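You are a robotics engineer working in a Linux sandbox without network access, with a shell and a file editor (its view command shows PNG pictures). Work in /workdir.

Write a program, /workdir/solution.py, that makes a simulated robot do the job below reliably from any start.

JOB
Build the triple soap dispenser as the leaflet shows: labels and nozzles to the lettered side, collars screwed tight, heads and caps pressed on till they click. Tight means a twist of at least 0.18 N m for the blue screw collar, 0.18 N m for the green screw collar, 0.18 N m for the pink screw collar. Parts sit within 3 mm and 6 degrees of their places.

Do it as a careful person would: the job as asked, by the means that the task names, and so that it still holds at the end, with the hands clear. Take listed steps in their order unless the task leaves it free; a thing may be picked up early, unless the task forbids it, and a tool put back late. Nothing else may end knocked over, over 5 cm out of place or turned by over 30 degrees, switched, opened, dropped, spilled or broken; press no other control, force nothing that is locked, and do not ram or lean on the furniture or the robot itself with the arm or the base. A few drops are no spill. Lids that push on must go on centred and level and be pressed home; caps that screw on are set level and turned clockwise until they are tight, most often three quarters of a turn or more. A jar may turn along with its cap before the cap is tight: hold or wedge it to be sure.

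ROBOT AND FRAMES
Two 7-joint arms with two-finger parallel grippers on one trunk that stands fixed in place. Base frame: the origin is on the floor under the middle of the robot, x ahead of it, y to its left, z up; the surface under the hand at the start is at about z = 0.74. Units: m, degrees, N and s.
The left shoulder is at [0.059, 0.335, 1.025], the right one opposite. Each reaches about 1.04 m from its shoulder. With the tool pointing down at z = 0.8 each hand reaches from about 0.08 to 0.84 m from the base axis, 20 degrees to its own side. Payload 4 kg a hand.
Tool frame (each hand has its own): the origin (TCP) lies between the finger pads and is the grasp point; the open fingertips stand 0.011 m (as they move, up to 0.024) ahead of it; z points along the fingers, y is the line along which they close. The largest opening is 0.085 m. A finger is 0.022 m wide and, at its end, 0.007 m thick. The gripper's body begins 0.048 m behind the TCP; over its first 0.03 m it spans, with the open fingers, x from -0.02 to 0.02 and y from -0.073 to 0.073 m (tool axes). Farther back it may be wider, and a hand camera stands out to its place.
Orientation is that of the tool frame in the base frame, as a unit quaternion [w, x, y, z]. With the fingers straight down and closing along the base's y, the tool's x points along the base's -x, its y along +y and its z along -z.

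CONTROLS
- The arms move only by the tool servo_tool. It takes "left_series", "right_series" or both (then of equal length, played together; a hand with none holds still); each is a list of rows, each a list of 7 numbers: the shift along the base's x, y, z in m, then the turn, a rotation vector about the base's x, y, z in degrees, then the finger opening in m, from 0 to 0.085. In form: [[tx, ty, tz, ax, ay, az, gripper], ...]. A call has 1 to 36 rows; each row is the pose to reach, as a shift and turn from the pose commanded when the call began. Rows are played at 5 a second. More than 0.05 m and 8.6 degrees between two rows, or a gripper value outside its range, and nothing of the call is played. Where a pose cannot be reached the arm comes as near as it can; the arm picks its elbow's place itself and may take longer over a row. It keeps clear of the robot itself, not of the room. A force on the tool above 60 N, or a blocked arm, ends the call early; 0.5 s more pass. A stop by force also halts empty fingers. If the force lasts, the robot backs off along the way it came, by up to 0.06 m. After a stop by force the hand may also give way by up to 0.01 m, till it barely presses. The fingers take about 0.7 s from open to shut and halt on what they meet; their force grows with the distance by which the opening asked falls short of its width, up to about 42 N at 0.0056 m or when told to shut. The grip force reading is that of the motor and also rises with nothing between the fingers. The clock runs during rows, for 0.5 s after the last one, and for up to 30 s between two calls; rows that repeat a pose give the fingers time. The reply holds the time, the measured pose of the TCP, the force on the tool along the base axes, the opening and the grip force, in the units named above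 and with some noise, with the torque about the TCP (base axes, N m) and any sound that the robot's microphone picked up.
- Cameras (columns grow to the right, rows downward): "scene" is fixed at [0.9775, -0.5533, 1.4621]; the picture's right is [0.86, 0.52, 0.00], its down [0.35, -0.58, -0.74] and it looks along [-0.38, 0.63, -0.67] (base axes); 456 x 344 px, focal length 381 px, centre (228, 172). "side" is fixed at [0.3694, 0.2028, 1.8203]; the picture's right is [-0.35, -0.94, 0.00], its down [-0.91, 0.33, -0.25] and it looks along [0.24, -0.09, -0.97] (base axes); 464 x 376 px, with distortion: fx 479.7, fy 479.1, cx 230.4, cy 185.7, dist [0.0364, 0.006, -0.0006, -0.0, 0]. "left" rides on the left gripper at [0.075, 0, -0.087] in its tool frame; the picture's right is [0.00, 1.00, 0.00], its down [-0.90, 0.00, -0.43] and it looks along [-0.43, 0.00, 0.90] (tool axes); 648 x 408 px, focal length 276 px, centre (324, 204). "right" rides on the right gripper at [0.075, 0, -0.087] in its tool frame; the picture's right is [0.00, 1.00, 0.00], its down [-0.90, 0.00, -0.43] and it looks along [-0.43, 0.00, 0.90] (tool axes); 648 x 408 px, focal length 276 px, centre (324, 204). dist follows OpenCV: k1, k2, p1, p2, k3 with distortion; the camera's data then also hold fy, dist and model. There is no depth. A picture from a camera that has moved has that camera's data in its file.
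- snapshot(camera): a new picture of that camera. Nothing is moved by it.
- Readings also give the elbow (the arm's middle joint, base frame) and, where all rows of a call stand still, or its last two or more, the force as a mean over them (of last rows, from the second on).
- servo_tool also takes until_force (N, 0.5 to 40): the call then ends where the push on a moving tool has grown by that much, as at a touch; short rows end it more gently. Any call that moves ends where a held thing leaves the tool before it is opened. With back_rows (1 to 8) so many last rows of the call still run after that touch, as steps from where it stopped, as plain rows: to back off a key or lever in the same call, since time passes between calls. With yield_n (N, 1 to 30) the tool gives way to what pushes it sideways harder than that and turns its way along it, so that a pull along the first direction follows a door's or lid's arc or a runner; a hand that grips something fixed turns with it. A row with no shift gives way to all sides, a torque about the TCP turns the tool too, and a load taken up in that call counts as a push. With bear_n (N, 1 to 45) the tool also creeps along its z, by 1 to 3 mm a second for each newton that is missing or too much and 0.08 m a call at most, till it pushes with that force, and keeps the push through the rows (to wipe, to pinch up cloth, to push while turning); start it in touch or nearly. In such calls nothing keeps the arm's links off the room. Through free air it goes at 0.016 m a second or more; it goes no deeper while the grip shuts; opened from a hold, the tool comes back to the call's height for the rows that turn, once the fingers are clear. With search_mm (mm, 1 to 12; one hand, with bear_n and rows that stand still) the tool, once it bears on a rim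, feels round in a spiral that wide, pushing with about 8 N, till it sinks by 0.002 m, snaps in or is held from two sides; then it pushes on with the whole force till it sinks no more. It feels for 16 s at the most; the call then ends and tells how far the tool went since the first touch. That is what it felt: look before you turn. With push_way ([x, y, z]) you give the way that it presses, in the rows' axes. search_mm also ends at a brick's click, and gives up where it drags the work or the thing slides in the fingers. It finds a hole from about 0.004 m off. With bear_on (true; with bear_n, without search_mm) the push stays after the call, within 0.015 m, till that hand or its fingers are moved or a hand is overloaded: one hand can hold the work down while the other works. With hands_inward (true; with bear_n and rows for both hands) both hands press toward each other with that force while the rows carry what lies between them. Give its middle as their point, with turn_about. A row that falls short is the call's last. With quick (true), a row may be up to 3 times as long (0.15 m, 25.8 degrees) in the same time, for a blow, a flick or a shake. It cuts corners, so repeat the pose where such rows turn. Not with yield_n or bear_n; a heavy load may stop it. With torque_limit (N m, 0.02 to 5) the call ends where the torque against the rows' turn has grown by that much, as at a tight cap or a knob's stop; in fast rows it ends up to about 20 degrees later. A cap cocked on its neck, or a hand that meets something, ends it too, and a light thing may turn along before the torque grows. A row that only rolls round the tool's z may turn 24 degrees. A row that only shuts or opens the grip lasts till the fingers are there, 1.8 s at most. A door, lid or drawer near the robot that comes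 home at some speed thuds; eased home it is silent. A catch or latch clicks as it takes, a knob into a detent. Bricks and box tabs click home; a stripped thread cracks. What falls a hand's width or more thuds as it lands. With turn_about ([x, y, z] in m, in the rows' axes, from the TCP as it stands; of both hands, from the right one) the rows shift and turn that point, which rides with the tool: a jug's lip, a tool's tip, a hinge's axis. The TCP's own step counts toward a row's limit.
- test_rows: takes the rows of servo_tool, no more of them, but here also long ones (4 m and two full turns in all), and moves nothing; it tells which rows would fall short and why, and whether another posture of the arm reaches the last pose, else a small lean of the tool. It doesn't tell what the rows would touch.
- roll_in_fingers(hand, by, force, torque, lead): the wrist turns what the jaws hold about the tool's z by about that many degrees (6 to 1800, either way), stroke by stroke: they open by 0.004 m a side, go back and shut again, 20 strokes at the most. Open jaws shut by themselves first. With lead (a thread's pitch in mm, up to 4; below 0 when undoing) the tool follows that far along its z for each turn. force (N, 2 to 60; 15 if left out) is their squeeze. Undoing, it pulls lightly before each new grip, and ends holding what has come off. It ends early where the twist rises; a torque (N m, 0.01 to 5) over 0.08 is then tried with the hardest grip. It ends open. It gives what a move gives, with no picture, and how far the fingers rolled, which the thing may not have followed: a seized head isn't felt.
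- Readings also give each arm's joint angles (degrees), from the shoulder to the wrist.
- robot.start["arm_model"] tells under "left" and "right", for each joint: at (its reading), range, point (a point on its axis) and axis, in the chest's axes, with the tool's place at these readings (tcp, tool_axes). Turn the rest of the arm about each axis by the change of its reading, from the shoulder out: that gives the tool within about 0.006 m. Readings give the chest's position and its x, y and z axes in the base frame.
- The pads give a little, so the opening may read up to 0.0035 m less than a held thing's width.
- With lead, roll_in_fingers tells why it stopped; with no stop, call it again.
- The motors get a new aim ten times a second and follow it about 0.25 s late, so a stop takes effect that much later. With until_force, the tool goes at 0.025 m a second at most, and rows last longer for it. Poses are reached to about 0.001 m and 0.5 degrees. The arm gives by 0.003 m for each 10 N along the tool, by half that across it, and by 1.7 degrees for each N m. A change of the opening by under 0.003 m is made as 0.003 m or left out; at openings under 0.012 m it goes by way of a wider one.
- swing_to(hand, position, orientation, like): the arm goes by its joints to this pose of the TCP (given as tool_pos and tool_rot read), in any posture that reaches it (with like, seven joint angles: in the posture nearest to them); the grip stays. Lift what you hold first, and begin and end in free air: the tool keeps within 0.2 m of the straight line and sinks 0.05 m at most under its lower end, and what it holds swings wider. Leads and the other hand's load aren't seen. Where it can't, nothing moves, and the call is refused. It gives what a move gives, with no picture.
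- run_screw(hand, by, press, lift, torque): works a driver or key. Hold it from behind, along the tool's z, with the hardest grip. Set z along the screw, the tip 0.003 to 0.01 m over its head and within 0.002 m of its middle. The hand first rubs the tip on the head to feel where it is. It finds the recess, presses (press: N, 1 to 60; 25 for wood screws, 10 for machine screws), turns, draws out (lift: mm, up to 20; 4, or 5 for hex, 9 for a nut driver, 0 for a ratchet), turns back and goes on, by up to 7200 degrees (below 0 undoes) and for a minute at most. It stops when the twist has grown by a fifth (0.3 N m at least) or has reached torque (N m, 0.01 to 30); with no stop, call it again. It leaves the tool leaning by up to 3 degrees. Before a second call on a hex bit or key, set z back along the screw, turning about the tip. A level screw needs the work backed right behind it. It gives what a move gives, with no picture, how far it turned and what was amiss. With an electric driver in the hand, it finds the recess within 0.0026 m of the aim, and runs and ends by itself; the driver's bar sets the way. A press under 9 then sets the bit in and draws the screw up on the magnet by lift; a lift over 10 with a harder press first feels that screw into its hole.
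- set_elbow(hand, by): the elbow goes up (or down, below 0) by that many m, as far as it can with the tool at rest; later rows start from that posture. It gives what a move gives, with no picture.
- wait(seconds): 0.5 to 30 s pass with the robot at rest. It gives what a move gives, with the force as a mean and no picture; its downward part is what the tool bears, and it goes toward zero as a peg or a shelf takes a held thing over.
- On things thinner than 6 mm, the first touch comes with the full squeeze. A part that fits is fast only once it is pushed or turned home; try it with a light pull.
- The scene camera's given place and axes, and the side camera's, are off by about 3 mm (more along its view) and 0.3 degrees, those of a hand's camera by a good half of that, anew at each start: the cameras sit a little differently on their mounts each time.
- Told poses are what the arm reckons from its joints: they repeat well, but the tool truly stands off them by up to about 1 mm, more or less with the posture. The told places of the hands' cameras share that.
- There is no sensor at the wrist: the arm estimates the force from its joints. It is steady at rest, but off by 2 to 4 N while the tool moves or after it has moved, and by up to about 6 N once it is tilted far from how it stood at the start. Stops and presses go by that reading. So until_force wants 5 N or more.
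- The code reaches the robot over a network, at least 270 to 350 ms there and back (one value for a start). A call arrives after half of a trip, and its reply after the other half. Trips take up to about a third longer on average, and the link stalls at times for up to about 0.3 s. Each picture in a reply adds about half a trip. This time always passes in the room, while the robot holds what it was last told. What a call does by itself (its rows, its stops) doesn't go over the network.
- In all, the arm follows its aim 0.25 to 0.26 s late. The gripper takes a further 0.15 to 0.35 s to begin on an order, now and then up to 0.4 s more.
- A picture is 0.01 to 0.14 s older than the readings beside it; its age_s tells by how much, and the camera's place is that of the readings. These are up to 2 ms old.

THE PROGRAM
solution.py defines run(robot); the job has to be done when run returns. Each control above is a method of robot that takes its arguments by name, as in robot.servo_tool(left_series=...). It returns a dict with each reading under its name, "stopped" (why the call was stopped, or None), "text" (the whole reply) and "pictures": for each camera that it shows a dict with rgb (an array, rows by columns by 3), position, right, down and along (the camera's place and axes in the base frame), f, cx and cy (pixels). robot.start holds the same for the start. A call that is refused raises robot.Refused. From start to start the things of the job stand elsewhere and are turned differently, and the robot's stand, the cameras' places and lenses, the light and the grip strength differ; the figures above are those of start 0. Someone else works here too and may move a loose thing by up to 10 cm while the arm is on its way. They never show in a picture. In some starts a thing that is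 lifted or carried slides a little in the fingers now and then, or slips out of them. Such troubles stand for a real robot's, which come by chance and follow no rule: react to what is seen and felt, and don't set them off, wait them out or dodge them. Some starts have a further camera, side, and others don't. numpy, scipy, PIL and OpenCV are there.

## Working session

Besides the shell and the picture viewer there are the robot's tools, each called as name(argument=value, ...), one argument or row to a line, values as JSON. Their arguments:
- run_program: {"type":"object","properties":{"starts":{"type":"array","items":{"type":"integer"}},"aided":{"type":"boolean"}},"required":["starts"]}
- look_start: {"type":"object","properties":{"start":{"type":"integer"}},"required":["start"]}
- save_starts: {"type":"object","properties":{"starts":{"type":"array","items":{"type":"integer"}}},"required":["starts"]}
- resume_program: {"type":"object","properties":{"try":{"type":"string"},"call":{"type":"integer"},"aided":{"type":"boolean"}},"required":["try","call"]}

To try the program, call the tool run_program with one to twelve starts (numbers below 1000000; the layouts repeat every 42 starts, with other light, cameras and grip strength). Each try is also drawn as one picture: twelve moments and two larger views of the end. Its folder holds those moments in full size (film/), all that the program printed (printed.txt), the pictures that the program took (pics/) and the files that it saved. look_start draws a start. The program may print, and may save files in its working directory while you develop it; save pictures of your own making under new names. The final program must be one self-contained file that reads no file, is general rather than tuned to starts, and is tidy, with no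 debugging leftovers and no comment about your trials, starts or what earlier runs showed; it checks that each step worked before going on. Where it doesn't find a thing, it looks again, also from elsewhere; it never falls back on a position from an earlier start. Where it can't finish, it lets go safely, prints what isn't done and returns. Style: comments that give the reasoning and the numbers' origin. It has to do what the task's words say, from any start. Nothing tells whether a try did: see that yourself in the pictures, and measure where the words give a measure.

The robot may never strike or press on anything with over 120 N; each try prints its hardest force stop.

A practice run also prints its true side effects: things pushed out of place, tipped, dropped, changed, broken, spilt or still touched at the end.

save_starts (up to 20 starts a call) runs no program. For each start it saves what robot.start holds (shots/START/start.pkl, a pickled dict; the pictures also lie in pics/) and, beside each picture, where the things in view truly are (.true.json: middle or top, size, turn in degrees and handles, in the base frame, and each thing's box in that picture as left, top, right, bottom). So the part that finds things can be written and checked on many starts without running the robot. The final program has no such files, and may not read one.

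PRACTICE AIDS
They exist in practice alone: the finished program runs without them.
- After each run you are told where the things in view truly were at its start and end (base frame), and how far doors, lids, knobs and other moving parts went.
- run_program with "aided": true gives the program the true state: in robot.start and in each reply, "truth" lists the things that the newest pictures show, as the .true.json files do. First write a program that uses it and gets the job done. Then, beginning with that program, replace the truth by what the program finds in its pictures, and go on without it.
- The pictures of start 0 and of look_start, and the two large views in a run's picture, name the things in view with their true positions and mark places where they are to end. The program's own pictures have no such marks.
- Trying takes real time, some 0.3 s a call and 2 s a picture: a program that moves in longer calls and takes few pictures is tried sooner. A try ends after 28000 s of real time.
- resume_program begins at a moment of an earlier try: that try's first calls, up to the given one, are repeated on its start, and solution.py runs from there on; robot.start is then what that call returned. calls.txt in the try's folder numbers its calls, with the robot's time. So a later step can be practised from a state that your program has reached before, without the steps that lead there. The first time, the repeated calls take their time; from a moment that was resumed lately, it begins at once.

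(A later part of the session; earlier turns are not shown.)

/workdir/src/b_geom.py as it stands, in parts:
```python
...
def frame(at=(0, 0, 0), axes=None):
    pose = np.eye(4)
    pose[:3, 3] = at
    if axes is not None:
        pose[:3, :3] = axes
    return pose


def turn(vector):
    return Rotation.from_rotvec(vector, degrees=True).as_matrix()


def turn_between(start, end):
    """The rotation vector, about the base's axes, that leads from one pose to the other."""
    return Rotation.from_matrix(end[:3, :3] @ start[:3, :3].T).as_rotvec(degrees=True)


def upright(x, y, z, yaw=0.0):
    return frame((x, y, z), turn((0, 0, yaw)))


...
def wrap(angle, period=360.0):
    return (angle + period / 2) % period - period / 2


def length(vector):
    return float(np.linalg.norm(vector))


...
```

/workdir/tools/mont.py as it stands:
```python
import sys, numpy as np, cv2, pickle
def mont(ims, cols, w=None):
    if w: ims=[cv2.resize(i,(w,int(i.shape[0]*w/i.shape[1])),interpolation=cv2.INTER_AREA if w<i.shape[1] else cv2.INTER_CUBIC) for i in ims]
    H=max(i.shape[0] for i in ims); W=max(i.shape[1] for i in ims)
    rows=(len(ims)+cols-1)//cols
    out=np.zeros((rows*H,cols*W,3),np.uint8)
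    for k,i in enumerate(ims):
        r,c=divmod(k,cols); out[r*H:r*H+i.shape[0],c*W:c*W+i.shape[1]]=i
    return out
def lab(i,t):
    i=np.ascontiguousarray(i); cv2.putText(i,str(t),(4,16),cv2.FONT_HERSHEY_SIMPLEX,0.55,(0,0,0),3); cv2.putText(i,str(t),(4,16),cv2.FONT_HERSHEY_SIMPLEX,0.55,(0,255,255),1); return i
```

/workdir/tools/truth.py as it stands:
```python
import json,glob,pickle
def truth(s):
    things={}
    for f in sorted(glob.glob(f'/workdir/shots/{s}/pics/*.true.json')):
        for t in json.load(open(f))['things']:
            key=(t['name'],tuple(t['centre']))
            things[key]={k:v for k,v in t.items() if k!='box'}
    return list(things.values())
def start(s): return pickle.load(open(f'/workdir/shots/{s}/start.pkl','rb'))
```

run_program(
  starts=[37],
  aided=true,
)

```text
start 37: the program ran to its end; ended at 60 s after 42 calls; force stops 0; side effects: none; picture: runs/008_start37/film.png
truly, at the start (base frame, m): dispenser stand middle [0.446, -0.052, 0.796], turned -3.0 degrees; blue dispenser bottle middle [0.587, 0.171, 0.796], turned -138.0 degrees; pump insert middle [0.42, -0.227, 0.812], turned -68.0 degrees; green dispenser bottle middle [0.562, 0.341, 0.796], turned 55.0 degrees; pump insert middle [0.438, -0.273, 0.812], turned -68.0 degrees; pink dispenser bottle middle [0.295, 0.141, 0.796], turned 155.0 degrees; pump insert middle [0.457, -0.319, 0.812], turned -68.0 degrees; yoke plate middle [0.481, 0.17, 0.758], turned -88.0 degrees; blue screw collar middle [0.621, -0.252, 0.749], turned -95.0 degrees; blue pump head middle [0.612, -0.154, 0.75], turned 87.0 degrees; green screw collar middle [0.314, -0.329, 0.749], turned -44.0 degrees; green pump head middle [0.31, -0.464, 0.75], turned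 49.0 degrees; pink screw collar middle [0.284, -0.251, 0.749], turned -111.0 degrees; pink pump head middle [0.501, -0.444, 0.75], turned -97.0 degrees; lock cap middle [0.401, 0.186, 0.749], turned -12.0 degrees; lock cap middle [0.301, 0.245, 0.749], turned -79.0 degrees
truly, at the end (base frame, m): dispenser stand middle [0.379, -0.071, 0.796], turned 29.0 degrees; blue dispenser bottle middle [0.587, 0.171, 0.796], turned -138.0 degrees; pump insert middle [0.42, -0.227, 0.812], turned -68.0 degrees; green dispenser bottle middle [0.562, 0.341, 0.796], turned 55.0 degrees; pump insert middle [0.438, -0.273, 0.812], turned -68.0 degrees; pink dispenser bottle middle [0.295, 0.141, 0.796], turned 155.0 degrees; pump insert middle [0.457, -0.319, 0.812], turned -68.0 degrees; yoke plate middle [0.481, 0.17, 0.758], turned -88.0 degrees; blue screw collar middle [0.621, -0.252, 0.749], turned -95.0 degrees; blue pump head middle [0.612, -0.154, 0.75], turned 87.0 degrees; green screw collar middle [0.314, -0.329, 0.749], turned -44.0 degrees; green pump head middle [0.31, -0.464, 0.75], turned 49.0 degrees; pink screw collar middle [0.284, -0.251, 0.749], turned -111.0 degrees; pink pump head middle [0.501, -0.444, 0.75], turned -97.0 degrees; lock cap middle [0.401, 0.186, 0.749], turned -12.0 degrees; lock cap middle [0.301, 0.245, 0.749], turned -79.0 degrees
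0. 0.] F [-1.7, -0.4, -2.5] None
cmd [0, 0, 5] got [-0.3  0.3  4.9] F [-1.7, 0.4, -5.8] None
go [ 0.4791 -0.0529  0.82  ] yaw 87 tilt 0 err 0.2mm 0.4deg t 42.6 [0.479, -0.053, 0.8201] F [-1.5, 0.3, -1.7] T [-0.09, -0.26, -0.28] w 0.0349 gf 0.1 q [34.9, 48.8, -14.3, 76.6, 13.2, 56.5, 41.7] {'stopped': None}
go [ 0.4791 -0.0529  0.775 ] yaw 87 tilt 0 err 0.5mm 0.3deg t 43.9 [0.479, -0.0528, 0.7755] F [-3.0, -1.7, -1.3] T [0.26, -0.35, 0.04] w 0.0349 gf 0.1 q [34.9, 52.1, -13.7, 79.2, 14.1, 50.0, 41.0] {'stopped': None}
go [ 0.4791 -0.0529  0.775 ] yaw 87 tilt 0 err 0.7mm 0.2deg t 45.6 [0.4798, -0.053, 0.7747] F [0.2, -0.1, -0.9] T [-0.47, -0.46, 0.0] w 0.0185 gf 40.0 q [34.8, 52.4, -13.7, 78.6, 13.9, 50.5, 41.2] {'stopped': None}
wait t 47.0 [0.4796, -0.0528, 0.7747] F [-0.1, -0.8, -1.6] T [-0.45, -0.5, -0.24] w 0.0185 gf 39.7 q [34.8, 52.3, -13.7, 78.9, 14.0, 50.3, 41.0] {'stopped': None}
go [ 0.4791 -0.0529  0.785 ] yaw 87 tilt 0 err 0.4mm 0.2deg t 48.4 [0.4791, -0.0529, 0.7854] F [-2.6, -1.3, -11.6] T [0.05, -0.57, -0.08] w 0.0185 gf 40.0 q [35.1, 51.4, -13.7, 78.5, 14.0, 51.8, 40.9] {'stopped': None}
wait t 49.8 [0.4791, -0.0536, 0.7844] F [-4.0, 0.0, -10.2] T [-0.01, -0.83, 0.0] w 0.0185 gf 39.8 q [34.8, 51.8, -14.0, 77.9, 13.7, 52.3, 41.3] {'stopped': None}
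[{'name': 'dispenser stand', 'centre': [0.445, -0.052, 0.806], 'size': [0.26, 0.08, 0.113], 'yaw': -4.0, 'tilt': 0, 'foot_top_z': [0.749, 0.864]}]
go [ 0.4791 -0.0529  0.775 ] yaw 87 tilt 0 err 0.7mm 0.3deg t 51.4 [0.479, -0.0529, 0.7757] F [-0.7, 0.2, -14.3] T [-0.08, -0.29, -0.01] w 0.0185 gf 39.8 q [35.1, 52.2, -13.6, 78.9, 14.2, 50.5, 40.7] {'stopped': None}
go [ 0.4091 -0.0529  0.775 ] yaw 87 tilt 0 err 0.9mm 0.2deg t 53.7 [0.4089, -0.052, 0.7749] F [-0.1, 0.2, -13.5] T [0.08, -0.33, -0.07] w 0.0185 gf 39.7 q [39.3, 47.5, -13.4, 90.4, 14.1, 43.9, 34.6] {'stopped': None}
go [ 0.4091 -0.0529  0.775 ] yaw 120 tilt 0 err 1.0mm 0.7deg t 55.5 [0.4097, -0.0537, 0.775] F [-2.0, -0.1, -9.8] T [0.09, -0.52, 0.06] w 0.0189 gf 39.6 q [44.6, 46.9, -4.8, 89.9, 5.0, 43.9, 8.4] {'stopped': None}
go [ 0.4091 -0.0529  0.775 ] yaw 120 tilt 0 err 0.7mm 0.3deg t 57.2 [0.4086, -0.053, 0.7755] F [0.7, 0.3, -3.4] T [0.0, 0.18, 0.06] w 0.0353 gf 0.0 q [44.7, 46.4, -4.8, 91.1, 5.3, 42.4, 8.5] {'stopped': None}
go [ 0.4091 -0.0529  0.95  ] yaw 120 tilt 0 err 1.8mm 0.3deg t 59.6 [0.4094, -0.053, 0.9482] F [-0.4, -0.3, -3.0] T [-0.1, 0.05, -0.11] w 0.0353 gf 0.1 q [43.6, 33.0, -6.7, 79.8, 4.0, 67.1, 9.7] {'stopped': None}
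```

```bash
cd /workdir; cat $(ls -d runs/* | tail -1)/printed.txt | head -48 | cut -c1-250
```

```text
cmd [0, 0, 0] got [ 0.   0.3 -0.3] F [-2.5, -1.2, -2.1] None
cmd [0, 0, 0] got [0. 0. 0.] F [-2.1, -1.0, -2.0] None
cmd [0.3, 0, 0] got [0. 0. 0.] F [-2.3, -1.0, -2.1] None
cmd [0.3, 0, 0] got [0. 0. 0.] F [-2.2, -1.1, -2.0] None
cmd [0.3, 0, 0] got [ 0.8  0.8 -0.1] F [-1.9, 0.8, -3.1] None
cmd [-0.3, 0, 0] got [ 0.  -0.1  0.4] F [-1.9, 0.2, -2.3] None
cmd [-0.3, 0, 0] got [-0.5 -1.2  0.1] F [-0.6, 0.8, -3.4] None
cmd [-0.3, 0, 0] got [-0.7  0.5 -0.4] F [-0.4, 1.8, -4.5] None
cmd [0, 0.5, 0] got [0.4 1.1 0. ] F [0.0, 0.8, -2.2] None
cmd [0, 0.5, 0] got [-0.1 -0.1  0.1] F [-0.1, 0.9, -2.2] None
cmd [0, -0.5, 0] got [0. 0. 0.] F [-0.2, 0.7, -2.3] None
cmd [0, -0.5, 0] got [-0.6 -0.8  0.2] F [-1.0, -0.4, -0.3] None
cmd [1, 0, 0] got [ 1.2 -0.6 -0.3] F [-1.2, -1.2, -2.0] None
cmd [-1, 0, 0] got [-1.   0.3  0. ] F [-2.1, -1.0, -2.6] None
cmd [0, 0, -20] got [  0.5  -0.3 -19.7] F [-2.1, -1.3, -1.3] None
cmd [0, 0, 0] got [-0.1  0.2  0.4] F [-2.0, -1.1, -1.3] None
cmd [0, 0, -5] got [ 0.4  0.9 -5.7] F [-1.4, 0.8, -1.7] None
cmd [0, 0, -5] got [-0.9  0.  -5.1] F [-1.4, -0.2, -0.2] None
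cmd [0, 0, 20] got [ 0.6 -0.5 20.9] F [-0.7, -1.2, -3.3] None
cmd [0, 0, 0] got [ 0.2  0.1 -0.7] F [-0.9, -1.2, -3.2] None
cmd [0, 0, -20] got [ -0.8   0.5 -20. ] F [-1.0, -1.8, -4.2] None
cmd [0, 0, -20] got [  0.5  -0.7 -19.8] F [-1.7, -1.5, -2.4] None
cmd [0, 0, 20] got [-0.1  0.  20. ] F [-0.9, 0.4, -3.8] None
go [ 0.4791 -0.0529  0.82  ] yaw 87 tilt 0 err 0.3mm 0.4deg t 35.1 [0.4793, -0.0526, 0.82] F [-0.9, -1.6, -3.3] T [0.12, -0.11, -0.01] w 0.0 gf 32.0 q [34.5, 48.4, -14.3, 77.5, 13.0, 55.4, 41.9] {'stopped': None}
go [ 0.4791 -0.0529  0.78  ] yaw 87 tilt 0 err 13.8mm 0.5deg t 37.4 [0.4795, -0.0532, 0.7938] F [-1.9, -0.5, -1.9] T [0.06, -0.22, 0.0] w 0.0 gf 32.3 q [34.7, 50.9, -13.9, 77.8, 13.3, 53.1, 41.3] {'stopped': "stopped in row 5 (left hand): the force o
time_s: 37.4
left_tool_pos: [0.4795, -0.0532, 0.7938]
left_tool_rot: [-0.002, -0.688, 0.725, 0.002]
left_wrist_force: [-1.9, -0.5, -1.9]
left_torque: [0.06, -0.22, 0.0]
left_grip_width: 0.0
left_grip_force: 32.3
left_joint angles: [34.7, 50.9, -13.9, 77.8, 13.3, 53.1, 41.3]
left_elbow: [0.3309, 0.1489, 1.2921]
right_tool_pos: [0.3997, -0.5003, 1.0498]
right_tool_rot: [-0.001, 0.174, 0.985, 0.0]
right_wrist_force: [1.7, 1.0, 0.0]
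right_torque: [-0.07, 0.33, 0.07]
right_grip_width: 0.0853
right_grip_force: 0.1
right_joint angles: [-61.6, 15.1, -44.7, 93.0, 10.8, 76.5, 175.4]
right_elbow: [0.1039, -0.4261, 1.4321]
left joints allow a turn about the tool's z of: [160.0, -260.0]
chest position: [0.0, 0.0001, 1.0247]
chest axes: [[1.0, 0.0, 0.0], [0.0, 1.0, 0.0], [0.0, 0.0, 1.0]]
stopped in row 5 (left hand): the force on the tool changed by as much as was asked; the commanded pose now lies on the row's line, as far along as the tool got
wait t 38.8 [0.4795, -0.0532, 0.7938] F [-1.8, -0.6, -2.6] T [0.06, -0.2, -0.01] w 0.0 gf 32.2 q [34.7, 50.9, -13.9, 77.8, 13.2, 53.1, 41.3] {'stopped': None}
cmd [0, 0, 0] got [0. 0. 0.] F [-1.7, -0.4, -2.5] None
```

```bash
cd /workdir
python3 -c "
import sys; sys.path.insert(0,'tools')
from truth import *
from mont import *
ims=[]
for s,c in ((22,'side'),(22,'scene'),(8,'scene'),(10,'side'),(2,'scene'),(7,'scene')):
    ims.append(lab(cv2.resize(start(s)['pictures'][c]['rgb'][:,:,::-1],None,fx=1.25,fy=1.25),f'{s} {c}'))
cv2.imwrite('view/a.png',mont(ims,3))
"
```

```text
(no output)
```

View /workdir/view/a.png

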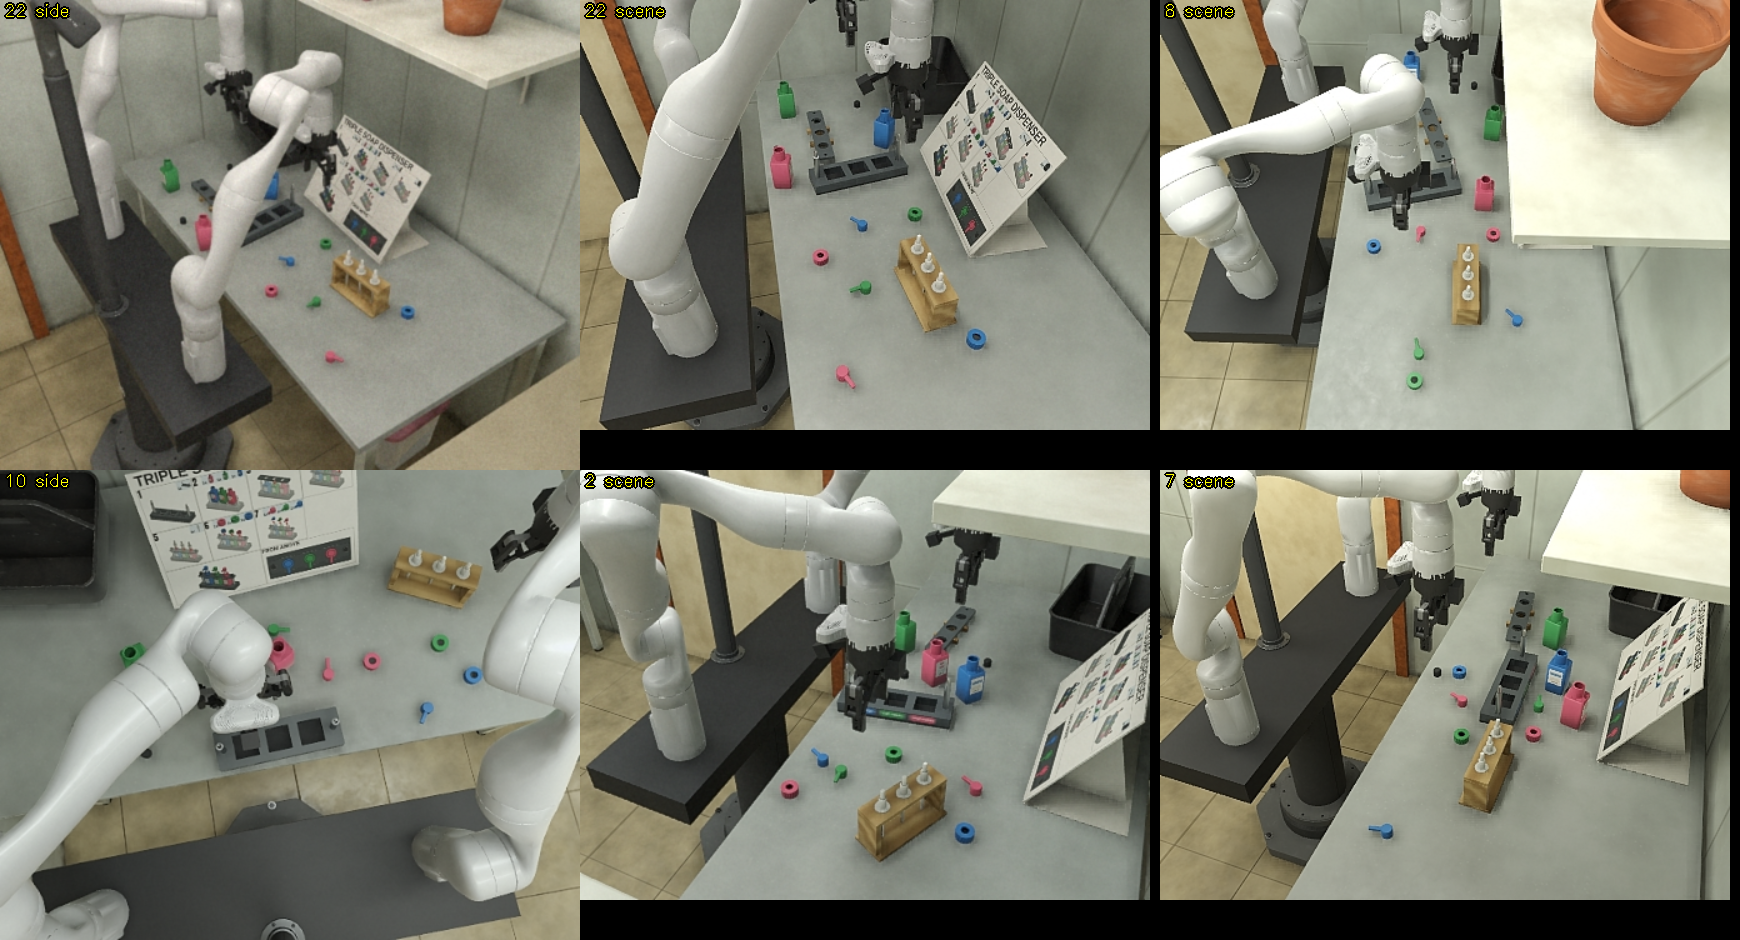

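```bash
cd /workdir; python3 -c "
import sys; sys.path.insert(0,'tools')
from truth import *
import numpy as np
np.set_printoptions(precision=3,suppress=True)
def ray(s,c,u,v):
    p=start(s)['pictures'][c]; u/=1.25; v/=1.25
    d=np.array(p['along'])+np.array(p['right'])*(u-p['cx'])/p['f']+np.array(p['down'])*(v-p['cy'])/p['f']
    return np.array(p['position']),d
def atz(r,z): return r[0]+r[1]*(z-r[0][2])/r[1][2]
def roomray(r,a,b,back):
    u=(b-a)[:2]; u/=np.linalg.norm(u); n=np.array([u[1],-u[0]])
    print('front edge x at y=0',(a[0]-a[1]*u[0]/u[1]).round(3),'angle',np.degrees(np.arctan2(n[1],n[0])).round(1),'depth',((back-a)[:2]@n).round(3))
    for z in (1.2,1.3,1.35,1.4,1.45,1.5): q=atz(r,z); print('  z',z,'from front edge',((q-a)[:2]@n).round(3),q)
a,b,k=[atz(ray(22,'side',*p),.74) for p in ((358,447),(118,166),(567,318))]; print(a,b,k)
roomray(ray(22,'side',491,82),a,b,k); roomray(ray(22,'side',523,80),a,b,k)
a,b,k=[atz(ray(8,'scene',p[0]-1160,p[1]),.74) for p in ((1307,428),(1345,150),(1630,400))]
roomray(ray(8,'scene',1513-1160,235),a,b,k)
a,b,k=[atz(ray(7,'scene',p[0]-1160,p[1]-470),.74) for p in ((1290,897),(1478,575),(1702,880))]
roomray(ray(7,'scene',1546-1160,555-470),a,b,k)
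# leaflet, start 22 scene: foot corners and top corners
for p in ((920,155),(971,256)): print('foot',atz(ray(22,'scene',p[0]-580,p[1]),.74))
def tri(r1,r2):
    t=np.linalg.lstsq(np.array([r1[1],-r2[1]]).T,r2[0]-r1[0],rcond=None)[0]; return r1[0]+t[0]*r1[1],r2[0]+t[1]*r2[1]
print('top',tri(ray(22,'scene',1066-580,157),ray(22,'side',431,171)),tri(ray(22,'scene',985-580,62),ray(22,'side',344,114)))
"

```

```text
[ 0.234 -0.71   0.74 ] [0.225 0.678 0.74 ] [ 0.941 -0.708  0.74 ]
front edge x at y=0 0.229 angle 0.3 depth 0.707
  z 1.2 from front edge 0.82 [ 1.051 -0.223  1.2  ]
  z 1.3 from front edge 0.634 [ 0.865 -0.367  1.3  ]
  z 1.35 from front edge 0.54 [ 0.772 -0.439  1.35 ]
  z 1.4 from front edge 0.447 [ 0.68 -0.51  1.4 ]
  z 1.45 from front edge 0.354 [ 0.587 -0.582  1.45 ]
  z 1.5 from front edge 0.26 [ 0.494 -0.654  1.5  ]
front edge x at y=0 0.229 angle 0.3 depth 0.707
  z 1.2 from front edge 0.906 [ 1.137 -0.263  1.2  ]
  z 1.3 from front edge 0.708 [ 0.939 -0.402  1.3  ]
  z 1.35 from front edge 0.608 [ 0.841 -0.471  1.35 ]
  z 1.4 from front edge 0.509 [ 0.742 -0.54   1.4  ]
  z 1.45 from front edge 0.41 [ 0.643 -0.609  1.45 ]
  z 1.5 from front edge 0.311 [ 0.545 -0.678  1.5  ]
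front edge x at y=0 0.212 angle 1.4 depth 0.697
  z 1.2 from front edge 0.403 [ 0.627 -0.466  1.2  ]
  z 1.3 from front edge 0.389 [ 0.614 -0.528  1.3  ]
  z 1.35 from front edge 0.381 [ 0.608 -0.559  1.35 ]
  z 1.4 from front edge 0.374 [ 0.601 -0.59   1.4  ]
  z 1.45 from front edge 0.367 [ 0.595 -0.621  1.45 ]
  z 1.5 from front edge 0.36 [ 0.588 -0.652  1.5  ]
front edge x at y=0 0.376 angle 0.9 depth 0.693
  z 1.2 from front edge 0.3 [ 0.678 -0.131  1.2  ]
  z 1.3 from front edge 0.327 [ 0.708 -0.313  1.3  ]
  z 1.35 from front edge 0.34 [ 0.723 -0.404  1.35 ]
  z 1.4 from front edge 0.353 [ 0.738 -0.495  1.4  ]
  z 1.45 from front edge 0.367 [ 0.752 -0.587  1.45 ]
  z 1.5 from front edge 0.38 [ 0.767 -0.678  1.5  ]
foot [0.671 0.129 0.74 ]
foot [ 0.664 -0.263  0.74 ]
top (array([ 0.759, -0.325,  1.048]), array([ 0.76 , -0.318,  1.057])) (array([0.835, 0.156, 0.991]), array([0.839, 0.158, 0.998]))
```

```bash
cd /workdir
cat > src/g_arm.py <<'EOF'
# ------------------------------------------------------------------------------------------------
# The arms
# ------------------------------------------------------------------------------------------------

OPEN = 0.085
WRIST_BEHIND = 0.3095   # wrist centre behind the TCP, from arm_model
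REACH = (0.27, 0.717)   # shoulder to wrist with the elbow bent by 140 and by 25 degrees (limits: 145, 2)
ROLL = (10.0, 320.0)    # see Arm.roll; the last joint's +-175 degrees less room for the elbow's swing
POINT_DOWN = np.diag([-1.0, 1.0, -1.0])


class Blocked(Exception):
    """A move did not get where it was sent."""


def tool_pose(at, yaw, tilt=0.0):
    """Fingers down, closing along a level line. The camera looks toward `yaw`, and `tilt` swings
    the fingertips that way too."""
    return frame(at, turn((0, 0, yaw)) @ turn((0, -tilt, 0)) @ POINT_DOWN)


def tool_yaw(pose):
    return math.degrees(math.atan2(-pose[0, 1], pose[1, 1]))


class Arm:
    def __init__(self, robot, side, readings):
        self.robot, self.side, self.readings = robot, side, readings
        self.sign = 1.0 if side == "left" else -1.0
        self.shoulder = np.add(robot.start["arm_model"][side]["point"][1], robot.start["chest position"])
        self.aim = self.pose            # the commanded pose, from which all rows count
        self.opening = OPEN             # the commanded opening
        self.load = None                # the part in the fingers
        self.grip = None                # its pose in the tool frame

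    @property
    def pose(self):
        w, x, y, z = self.readings[self.side + "_tool_rot"]
        return frame(self.readings[self.side + "_tool_pos"], Rotation.from_quat([x, y, z, w]).as_matrix())

    @property
    def width(self):
        return self.readings[self.side + "_grip_width"]

    @property
    def force(self):
        return np.array(self.readings[self.side + "_wrist_force"])

    def wrist(self, pose):
        return pose[:3, 3] - WRIST_BEHIND * pose[:3, 2]

    def bearing(self, point):
        return math.degrees(math.atan2(point[1] - self.shoulder[1], point[0] - self.shoulder[0]))

    def roll(self, pose):
        """How far the tool is turned away from looking straight out from the shoulder, which is
        where the last joint has its dead sector: each arm can only turn one way round from there."""
        return (self.sign * (tool_yaw(pose) - self.bearing(self.wrist(pose))) + 20) % 360 - 20

    def stretch(self, pose):
        return length(self.wrist(pose) - self.shoulder)

    def reaches(self, pose):
        return REACH[0] <= self.stretch(pose) <= REACH[1] and ROLL[0] <= self.roll(pose) <= ROLL[1]

    def path(self, start, goal, step=0.04):
        """Poses along a straight line, turning the way round that the last joint allows."""
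        spin = wrap(tool_yaw(goal) - tool_yaw(start))
        if abs(spin) > 15:
            allowed = (self.sign * (self.roll(goal) - self.roll(start))
                       + self.bearing(self.wrist(goal)) - self.bearing(self.wrist(start)))
            spin += 360 * round((allowed - spin) / 360)
        rest = turn_between(start, upright(0, 0, 0, -spin) @ goal)
        shift = goal[:3, 3] - start[:3, 3]
        count = max(1, math.ceil(length(shift) / step), math.ceil((abs(spin) + length(rest)) / 8))
        return [frame(start[:3, 3] + t * shift, turn((0, 0, t * spin)) @ turn(t * rest) @ start[:3, :3])
                for t in np.arange(1, count + 1) / count]

    def rows(self, poses):
        return [[*map(float, pose[:3, 3] - self.aim[:3, 3]), *map(float, turn_between(self.aim, pose)),
                 float(self.opening)] for pose in poses]

    def call(self, control, **arguments):
        reply = getattr(self.robot, control)(**arguments)
        self.readings.update(reply)
        return reply

    def play(self, poses, **options):
        """Runs the poses as rows; gives the reason for a stop, or None."""
        for first in range(0, len(poses), 20):      # 20 rows of 8 degrees stay short of half a turn
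            part = poses[first:first + 20]
            reply = self.call("servo_tool", **{self.side + "_series": self.rows(part)}, **options)
            off = length(self.pose[:3, 3] - part[-1][:3, 3]) > 0.006 or length(turn_between(self.pose, part[-1])) > 3
            if reply["stopped"] or off or "bear_n" in options:
                self.aim = self.pose
                return reply["stopped"] or (None if "bear_n" in options else "fell short")
            self.aim = part[-1]
        return None

    def move(self, *goals, step=0.04, rest=0):
        """Through free air, by way of each goal; `rest` more rows let the arm settle."""
        poses = []
        for goal in goals:
            poses += self.path(poses[-1] if poses else self.aim, goal, step)
        stopped = self.play(poses + poses[-1:] * rest)
        if stopped:
            raise Blocked(stopped)

    def set_fingers(self, opening):
        self.opening = float(np.clip(opening, 0, OPEN))
        self.play([self.aim])
EOF
cat > tools/build.sh <<'EOF'
#!/bin/bash
# usage: build.sh [extra files appended]
cd /workdir
python3 - "$@" <<'PY'
import sys,glob
parts=[open(f).read().strip('\n') for f in sorted(glob.glob('src/*.py'))+sys.argv[1:]]
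open('solution.py','w').write('\n\n\n'.join(parts)+'\n')
PY
python3 -m py_compile solution.py
EOF
chmod +x tools/build.sh; mkdir -p dev; cat > dev/survey.py <<'EOF'
import pickle
def run(robot):
    rd=dict(robot.start)
    L,R=Arm(robot,'left',rd),Arm(robot,'right',rd)
    pics=[]
    def sp(a,x,y,z,tilt):
        return tool_pose((x,y,z),a.bearing((x,y))+a.sign*12,tilt)
    plan=[(0.33,1.08,0,0),(0.46,1.06,0,0),(0.60,1.02,15,0),(0.60,1.02,15,1),(0.46,1.06,0,1),(0.33,1.08,0,1)]
    for x,z,tilt,k in plan:
        gl=sp(L,x,(0.42,0.14)[k],z,tilt); gr=sp(R,x,(-0.14,-0.42)[k],z,tilt)
        pl,pr=L.path(L.aim,gl),R.path(R.aim,gr); n=max(len(pl),len(pr))+1
        pl+=pl[-1:]*(n-len(pl)); pr+=pr[-1:]*(n-len(pr))
        r=L.call('servo_tool',left_series=L.rows(pl),right_series=R.rows(pr))
        L.aim,R.aim=gl,gr
        print(r['stopped'],[(round(length(a.pose[:3,3]-a.aim[:3,3])*1e3,1),round(a.roll(a.pose)),r[a.side+'_joint angles']) for a in(L,R)])
        for a in (L,R):
            p=dict(robot.snapshot(camera=a.side)['pictures'][a.side]); p['tool']=a.pose; p['side']=a.side; p['width']=a.width; pics.append(p)
    pickle.dump(dict(pics=pics,start=robot.start),open('survey.pkl','wb'))
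EOF
tools/build.sh dev/survey.py
```

```text
(no output)
```

run_program(
  starts=[10,14,3],
)

```text
start 10: the program crashed; ended at 0 s after 1 calls; force stops 0; side effects: none; picture: runs/009_start10/film.png
truly, at the start (base frame, m): dispenser stand middle [0.333, -0.062, 0.796], turned 92.0 degrees; blue dispenser bottle middle [0.494, 0.023, 0.796], turned 126.0 degrees; pump insert middle [0.637, -0.403, 0.812], turned -117.0 degrees; green dispenser bottle middle [0.54, 0.192, 0.796], turned 105.0 degrees; pump insert middle [0.614, -0.448, 0.812], turned -117.0 degrees; pink dispenser bottle middle [0.501, -0.094, 0.796], turned -150.0 degrees; pump insert middle [0.592, -0.493, 0.812], turned -117.0 degrees; yoke plate middle [0.439, 0.222, 0.758], turned -80.0 degrees; blue screw collar middle [0.394, -0.491, 0.749], turned -69.0 degrees; blue pump head middle [0.333, -0.373, 0.75], turned -124.0 degrees; green screw collar middle [0.476, -0.44, 0.749], turned 161.0 degrees; green pump head middle [0.568, -0.106, 0.75], turned -14.0 degrees; pink screw collar middle [0.463, -0.288, 0.749], turned 132.0 degrees; pink pump head middle [0.463, -0.193, 0.75], turned 81.0 degrees; lock cap middle [0.355, 0.212, 0.749], turned -12.0 degrees; lock cap middle [0.433, -0.1, 0.749], turned 17.0 degrees
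truly, at the end (base frame, m): dispenser stand middle [0.333, -0.062, 0.796], turned 92.0 degrees; blue dispenser bottle middle [0.494, 0.023, 0.796], turned 126.0 degrees; pump insert middle [0.637, -0.403, 0.812], turned -117.0 degrees; green dispenser bottle middle [0.54, 0.192, 0.796], turned 105.0 degrees; pump insert middle [0.614, -0.448, 0.812], turned -117.0 degrees; pink dispenser bottle middle [0.501, -0.094, 0.796], turned -150.0 degrees; pump insert middle [0.592, -0.493, 0.812], turned -117.0 degrees; yoke plate middle [0.439, 0.222, 0.758], turned -80.0 degrees; blue screw collar middle [0.394, -0.491, 0.749], turned -69.0 degrees; blue pump head middle [0.333, -0.373, 0.75], turned -124.0 degrees; green screw collar middle [0.476, -0.44, 0.749], turned 161.0 degrees; green pump head middle [0.568, -0.106, 0.75], turned -14.0 degrees; pink screw collar middle [0.463, -0.288, 0.749], turned 132.0 degrees; pink pump head middle [0.463, -0.193, 0.75], turned 81.0 degrees; lock cap middle [0.355, 0.212, 0.749], turned -12.0 degrees; lock cap middle [0.433, -0.1, 0.749], turned 17.0 degrees
Traceback (most recent call last):
  File "solution.py", line 315, in run
    r=L.call('servo_tool',left_series=L.rows(pl),right_series=R.rows(pr))
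  File "solution.py", line 273, in call
    reply = getattr(self.robot, control)(**arguments)
Refused: the rows must be a list of 1 to 36 entries

start 14: the program crashed; ended at 0 s after 1 calls; force stops 0; side effects: none; picture: runs/009_start14/film.png
truly, at the start (base frame, m): dispenser stand middle [0.737, 0.169, 0.796], turned 91.0 degrees; blue dispenser bottle middle [0.513, 0.349, 0.796], turned 77.0 degrees; pump insert middle [0.725, -0.103, 0.812], turned -88.0 degrees; green dispenser bottle middle [0.507, 0.21, 0.796], turned -97.0 degrees; pump insert middle [0.726, -0.153, 0.812], turned -88.0 degrees; pink dispenser bottle middle [0.555, 0.506, 0.796], turned 165.0 degrees; pump insert middle [0.727, -0.203, 0.812], turned -88.0 degrees; yoke plate middle [0.635, 0.3, 0.758], turned -86.0 degrees; blue screw collar middle [0.808, -0.118, 0.749], turned 167.0 degrees; blue pump head middle [0.854, -0.206, 0.75], turned 83.0 degrees; green screw collar middle [0.639, -0.201, 0.749], turned -22.0 degrees; green pump head middle [0.559, -0.219, 0.75], turned 83.0 degrees; pink screw collar middle [0.557, -0.079, 0.749], turned -76.0 degrees; pink pump head middle [0.636, 0.078, 0.75], turned 92.0 degrees; lock cap middle [0.562, 0.127, 0.749], turned -96.0 degrees; lock cap middle [0.721, 0.451, 0.749], turned -126.0 degrees
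truly, at the end (base frame, m): dispenser stand middle [0.737, 0.169, 0.796], turned 91.0 degrees; blue dispenser bottle middle [0.513, 0.349, 0.796], turned 77.0 degrees; pump insert middle [0.725, -0.103, 0.812], turned -88.0 degrees; green dispenser bottle middle [0.507, 0.21, 0.796], turned -97.0 degrees; pump insert middle [0.726, -0.153, 0.812], turned -88.0 degrees; pink dispenser bottle middle [0.555, 0.506, 0.796], turned 165.0 degrees; pump insert middle [0.727, -0.203, 0.812], turned -88.0 degrees; yoke plate middle [0.635, 0.3, 0.758], turned -86.0 degrees; blue screw collar middle [0.808, -0.118, 0.749], turned 167.0 degrees; blue pump head middle [0.854, -0.206, 0.75], turned 83.0 degrees; green screw collar middle [0.639, -0.201, 0.749], turned -22.0 degrees; green pump head middle [0.559, -0.219, 0.75], turned 83.0 degrees; pink screw collar middle [0.557, -0.079, 0.749], turned -76.0 degrees; pink pump head middle [0.636, 0.078, 0.75], turned 92.0 degrees; lock cap middle [0.562, 0.127, 0.749], turned -96.0 degrees; lock cap middle [0.721, 0.451, 0.749], turned -126.0 degrees
Traceback (most recent call last):
  File "solution.py", line 315, in run
    r=L.call('servo_tool',left_series=L.rows(pl),right_series=R.rows(pr))
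  File "solution.py", line 273, in call
    reply = getattr(self.robot, control)(**arguments)
Refused: the rows must be a list of 1 to 36 entries

start 3: the program ran to its end; ended at 19 s after 18 calls; force stops 0; side effects: none; picture: runs/009_start3/film.png
truly, at the start (base frame, m): dispenser stand middle [0.526, 0.097, 0.796], turned -2.0 degrees; blue dispenser bottle middle [0.341, 0.125, 0.796], turned 7.0 degrees; pump insert middle [0.563, -0.17, 0.812], turned -81.0 degrees; green dispenser bottle middle [0.38, 0.265, 0.796], turned -171.0 degrees; pump insert middle [0.571, -0.22, 0.812], turned -81.0 degrees; pink dispenser bottle middle [0.503, -0.053, 0.796], turned 122.0 degrees; pump insert middle [0.579, -0.269, 0.812], turned -81.0 degrees; yoke plate middle [0.463, 0.338, 0.758], turned -94.0 degrees; blue screw collar middle [0.406, -0.116, 0.749], turned -138.0 degrees; blue pump head middle [0.408, -0.289, 0.75], turned -149.0 degrees; green screw collar middle [0.482, -0.2, 0.749], turned -26.0 degrees; green pump head middle [0.34, -0.035, 0.75], turned 152.0 degrees; pink screw collar middle [0.725, -0.242, 0.749], turned 18.0 degrees; pink pump head middle [0.668, -0.147, 0.75], turned 155.0 degrees; lock cap middle [0.399, -0.041, 0.749], turned 57.0 degrees; lock cap middle [0.538, 0.226, 0.749], turned -140.0 degrees
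truly, at the end (base frame, m): dispenser stand middle [0.526, 0.097, 0.796], turned -2.0 degrees; blue dispenser bottle middle [0.341, 0.125, 0.796], turned 7.0 degrees; pump insert middle [0.563, -0.17, 0.812], turned -81.0 degrees; green dispenser bottle middle [0.38, 0.265, 0.796], turned -171.0 degrees; pump insert middle [0.571, -0.22, 0.812], turned -81.0 degrees; pink dispenser bottle middle [0.503, -0.053, 0.796], turned 122.0 degrees; pump insert middle [0.579, -0.269, 0.812], turned -81.0 degrees; yoke plate middle [0.463, 0.338, 0.758], turned -94.0 degrees; blue screw collar middle [0.406, -0.116, 0.749], turned -138.0 degrees; blue pump head middle [0.408, -0.289, 0.75], turned -149.0 degrees; green screw collar middle [0.482, -0.2, 0.749], turned -26.0 degrees; green pump head middle [0.34, -0.035, 0.75], turned 152.0 degrees; pink screw collar middle [0.725, -0.242, 0.749], turned 18.0 degrees; pink pump head middle [0.668, -0.147, 0.75], turned 155.0 degrees; lock cap middle [0.399, -0.041, 0.749], turned 57.0 degrees; lock cap middle [0.538, 0.226, 0.749], turned -140.0 degrees
None [(0.4, 12, [-41.2, -3.2, -21.0, 103.1, -1.2, 79.8, 171.3]), (0.4, 12, [-31.1, 21.0, -88.7, 95.9, 21.1, 83.9, 143.6])]
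None [(1.1, 12, [-31.3, 16.1, -25.1, 86.7, 7.0, 79.0, 161.9]), (0.7, 12, [-14.6, 33.9, -70.7, 80.0, 31.7, 87.9, 139.8])]
None [(0.8, 14, [-23.1, 25.9, -23.9, 82.4, 17.0, 60.4, 155.2]), (0.4, 14, [-11.2, 39.9, -62.2, 76.7, 45.0, 72.1, 136.8])]
None [(0.5, 14, [1.9, 30.7, -32.6, 76.9, 23.8, 63.9, 150.9]), (0.5, 14, [-42.2, 35.8, -60.7, 82.1, 41.5, 68.6, 137.2])]
None [(0.7, 12, [-0.3, 22.8, -38.8, 80.5, 14.3, 81.5, 155.9]), (0.2, 12, [-56.4, 27.2, -67.8, 86.0, 25.1, 83.8, 144.1])]
None [(0.6, 12, [-5.9, 5.3, -44.6, 96.3, 4.0, 79.8, 164.7]), (0.5, 12, [-116.8, 8.4, -105.4, 102.2, 8.3, 80.1, 160.4])]
```

```bash
cd /workdir; ls runs
```

```text
004_start1
005_start0
006_start37
007_start37
008_start37
009_start10
009_start14
009_start3
```

```bash
cd /workdir && ls -R src dev tools && cat tools/build.sh
```

```text
dev:
survey.py

src:
a_head.py
b_geom.py
c_shape.py
g_arm.py

tools:
build.sh
cal1.py
cal2.py
calib_shapes.py
explib.py
grip_ortho.py
mont.py
truth.py
#!/bin/bash
# usage: build.sh [extra files appended]
cd /workdir
python3 - "$@" <<'PY'
import sys,glob
parts=[open(f).read().strip('\n') for f in sorted(glob.glob('src/*.py'))+sys.argv[1:]]
open('solution.py','w').write('\n\n\n'.join(parts)+'\n')
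PY
python3 -m py_compile solution.py
```

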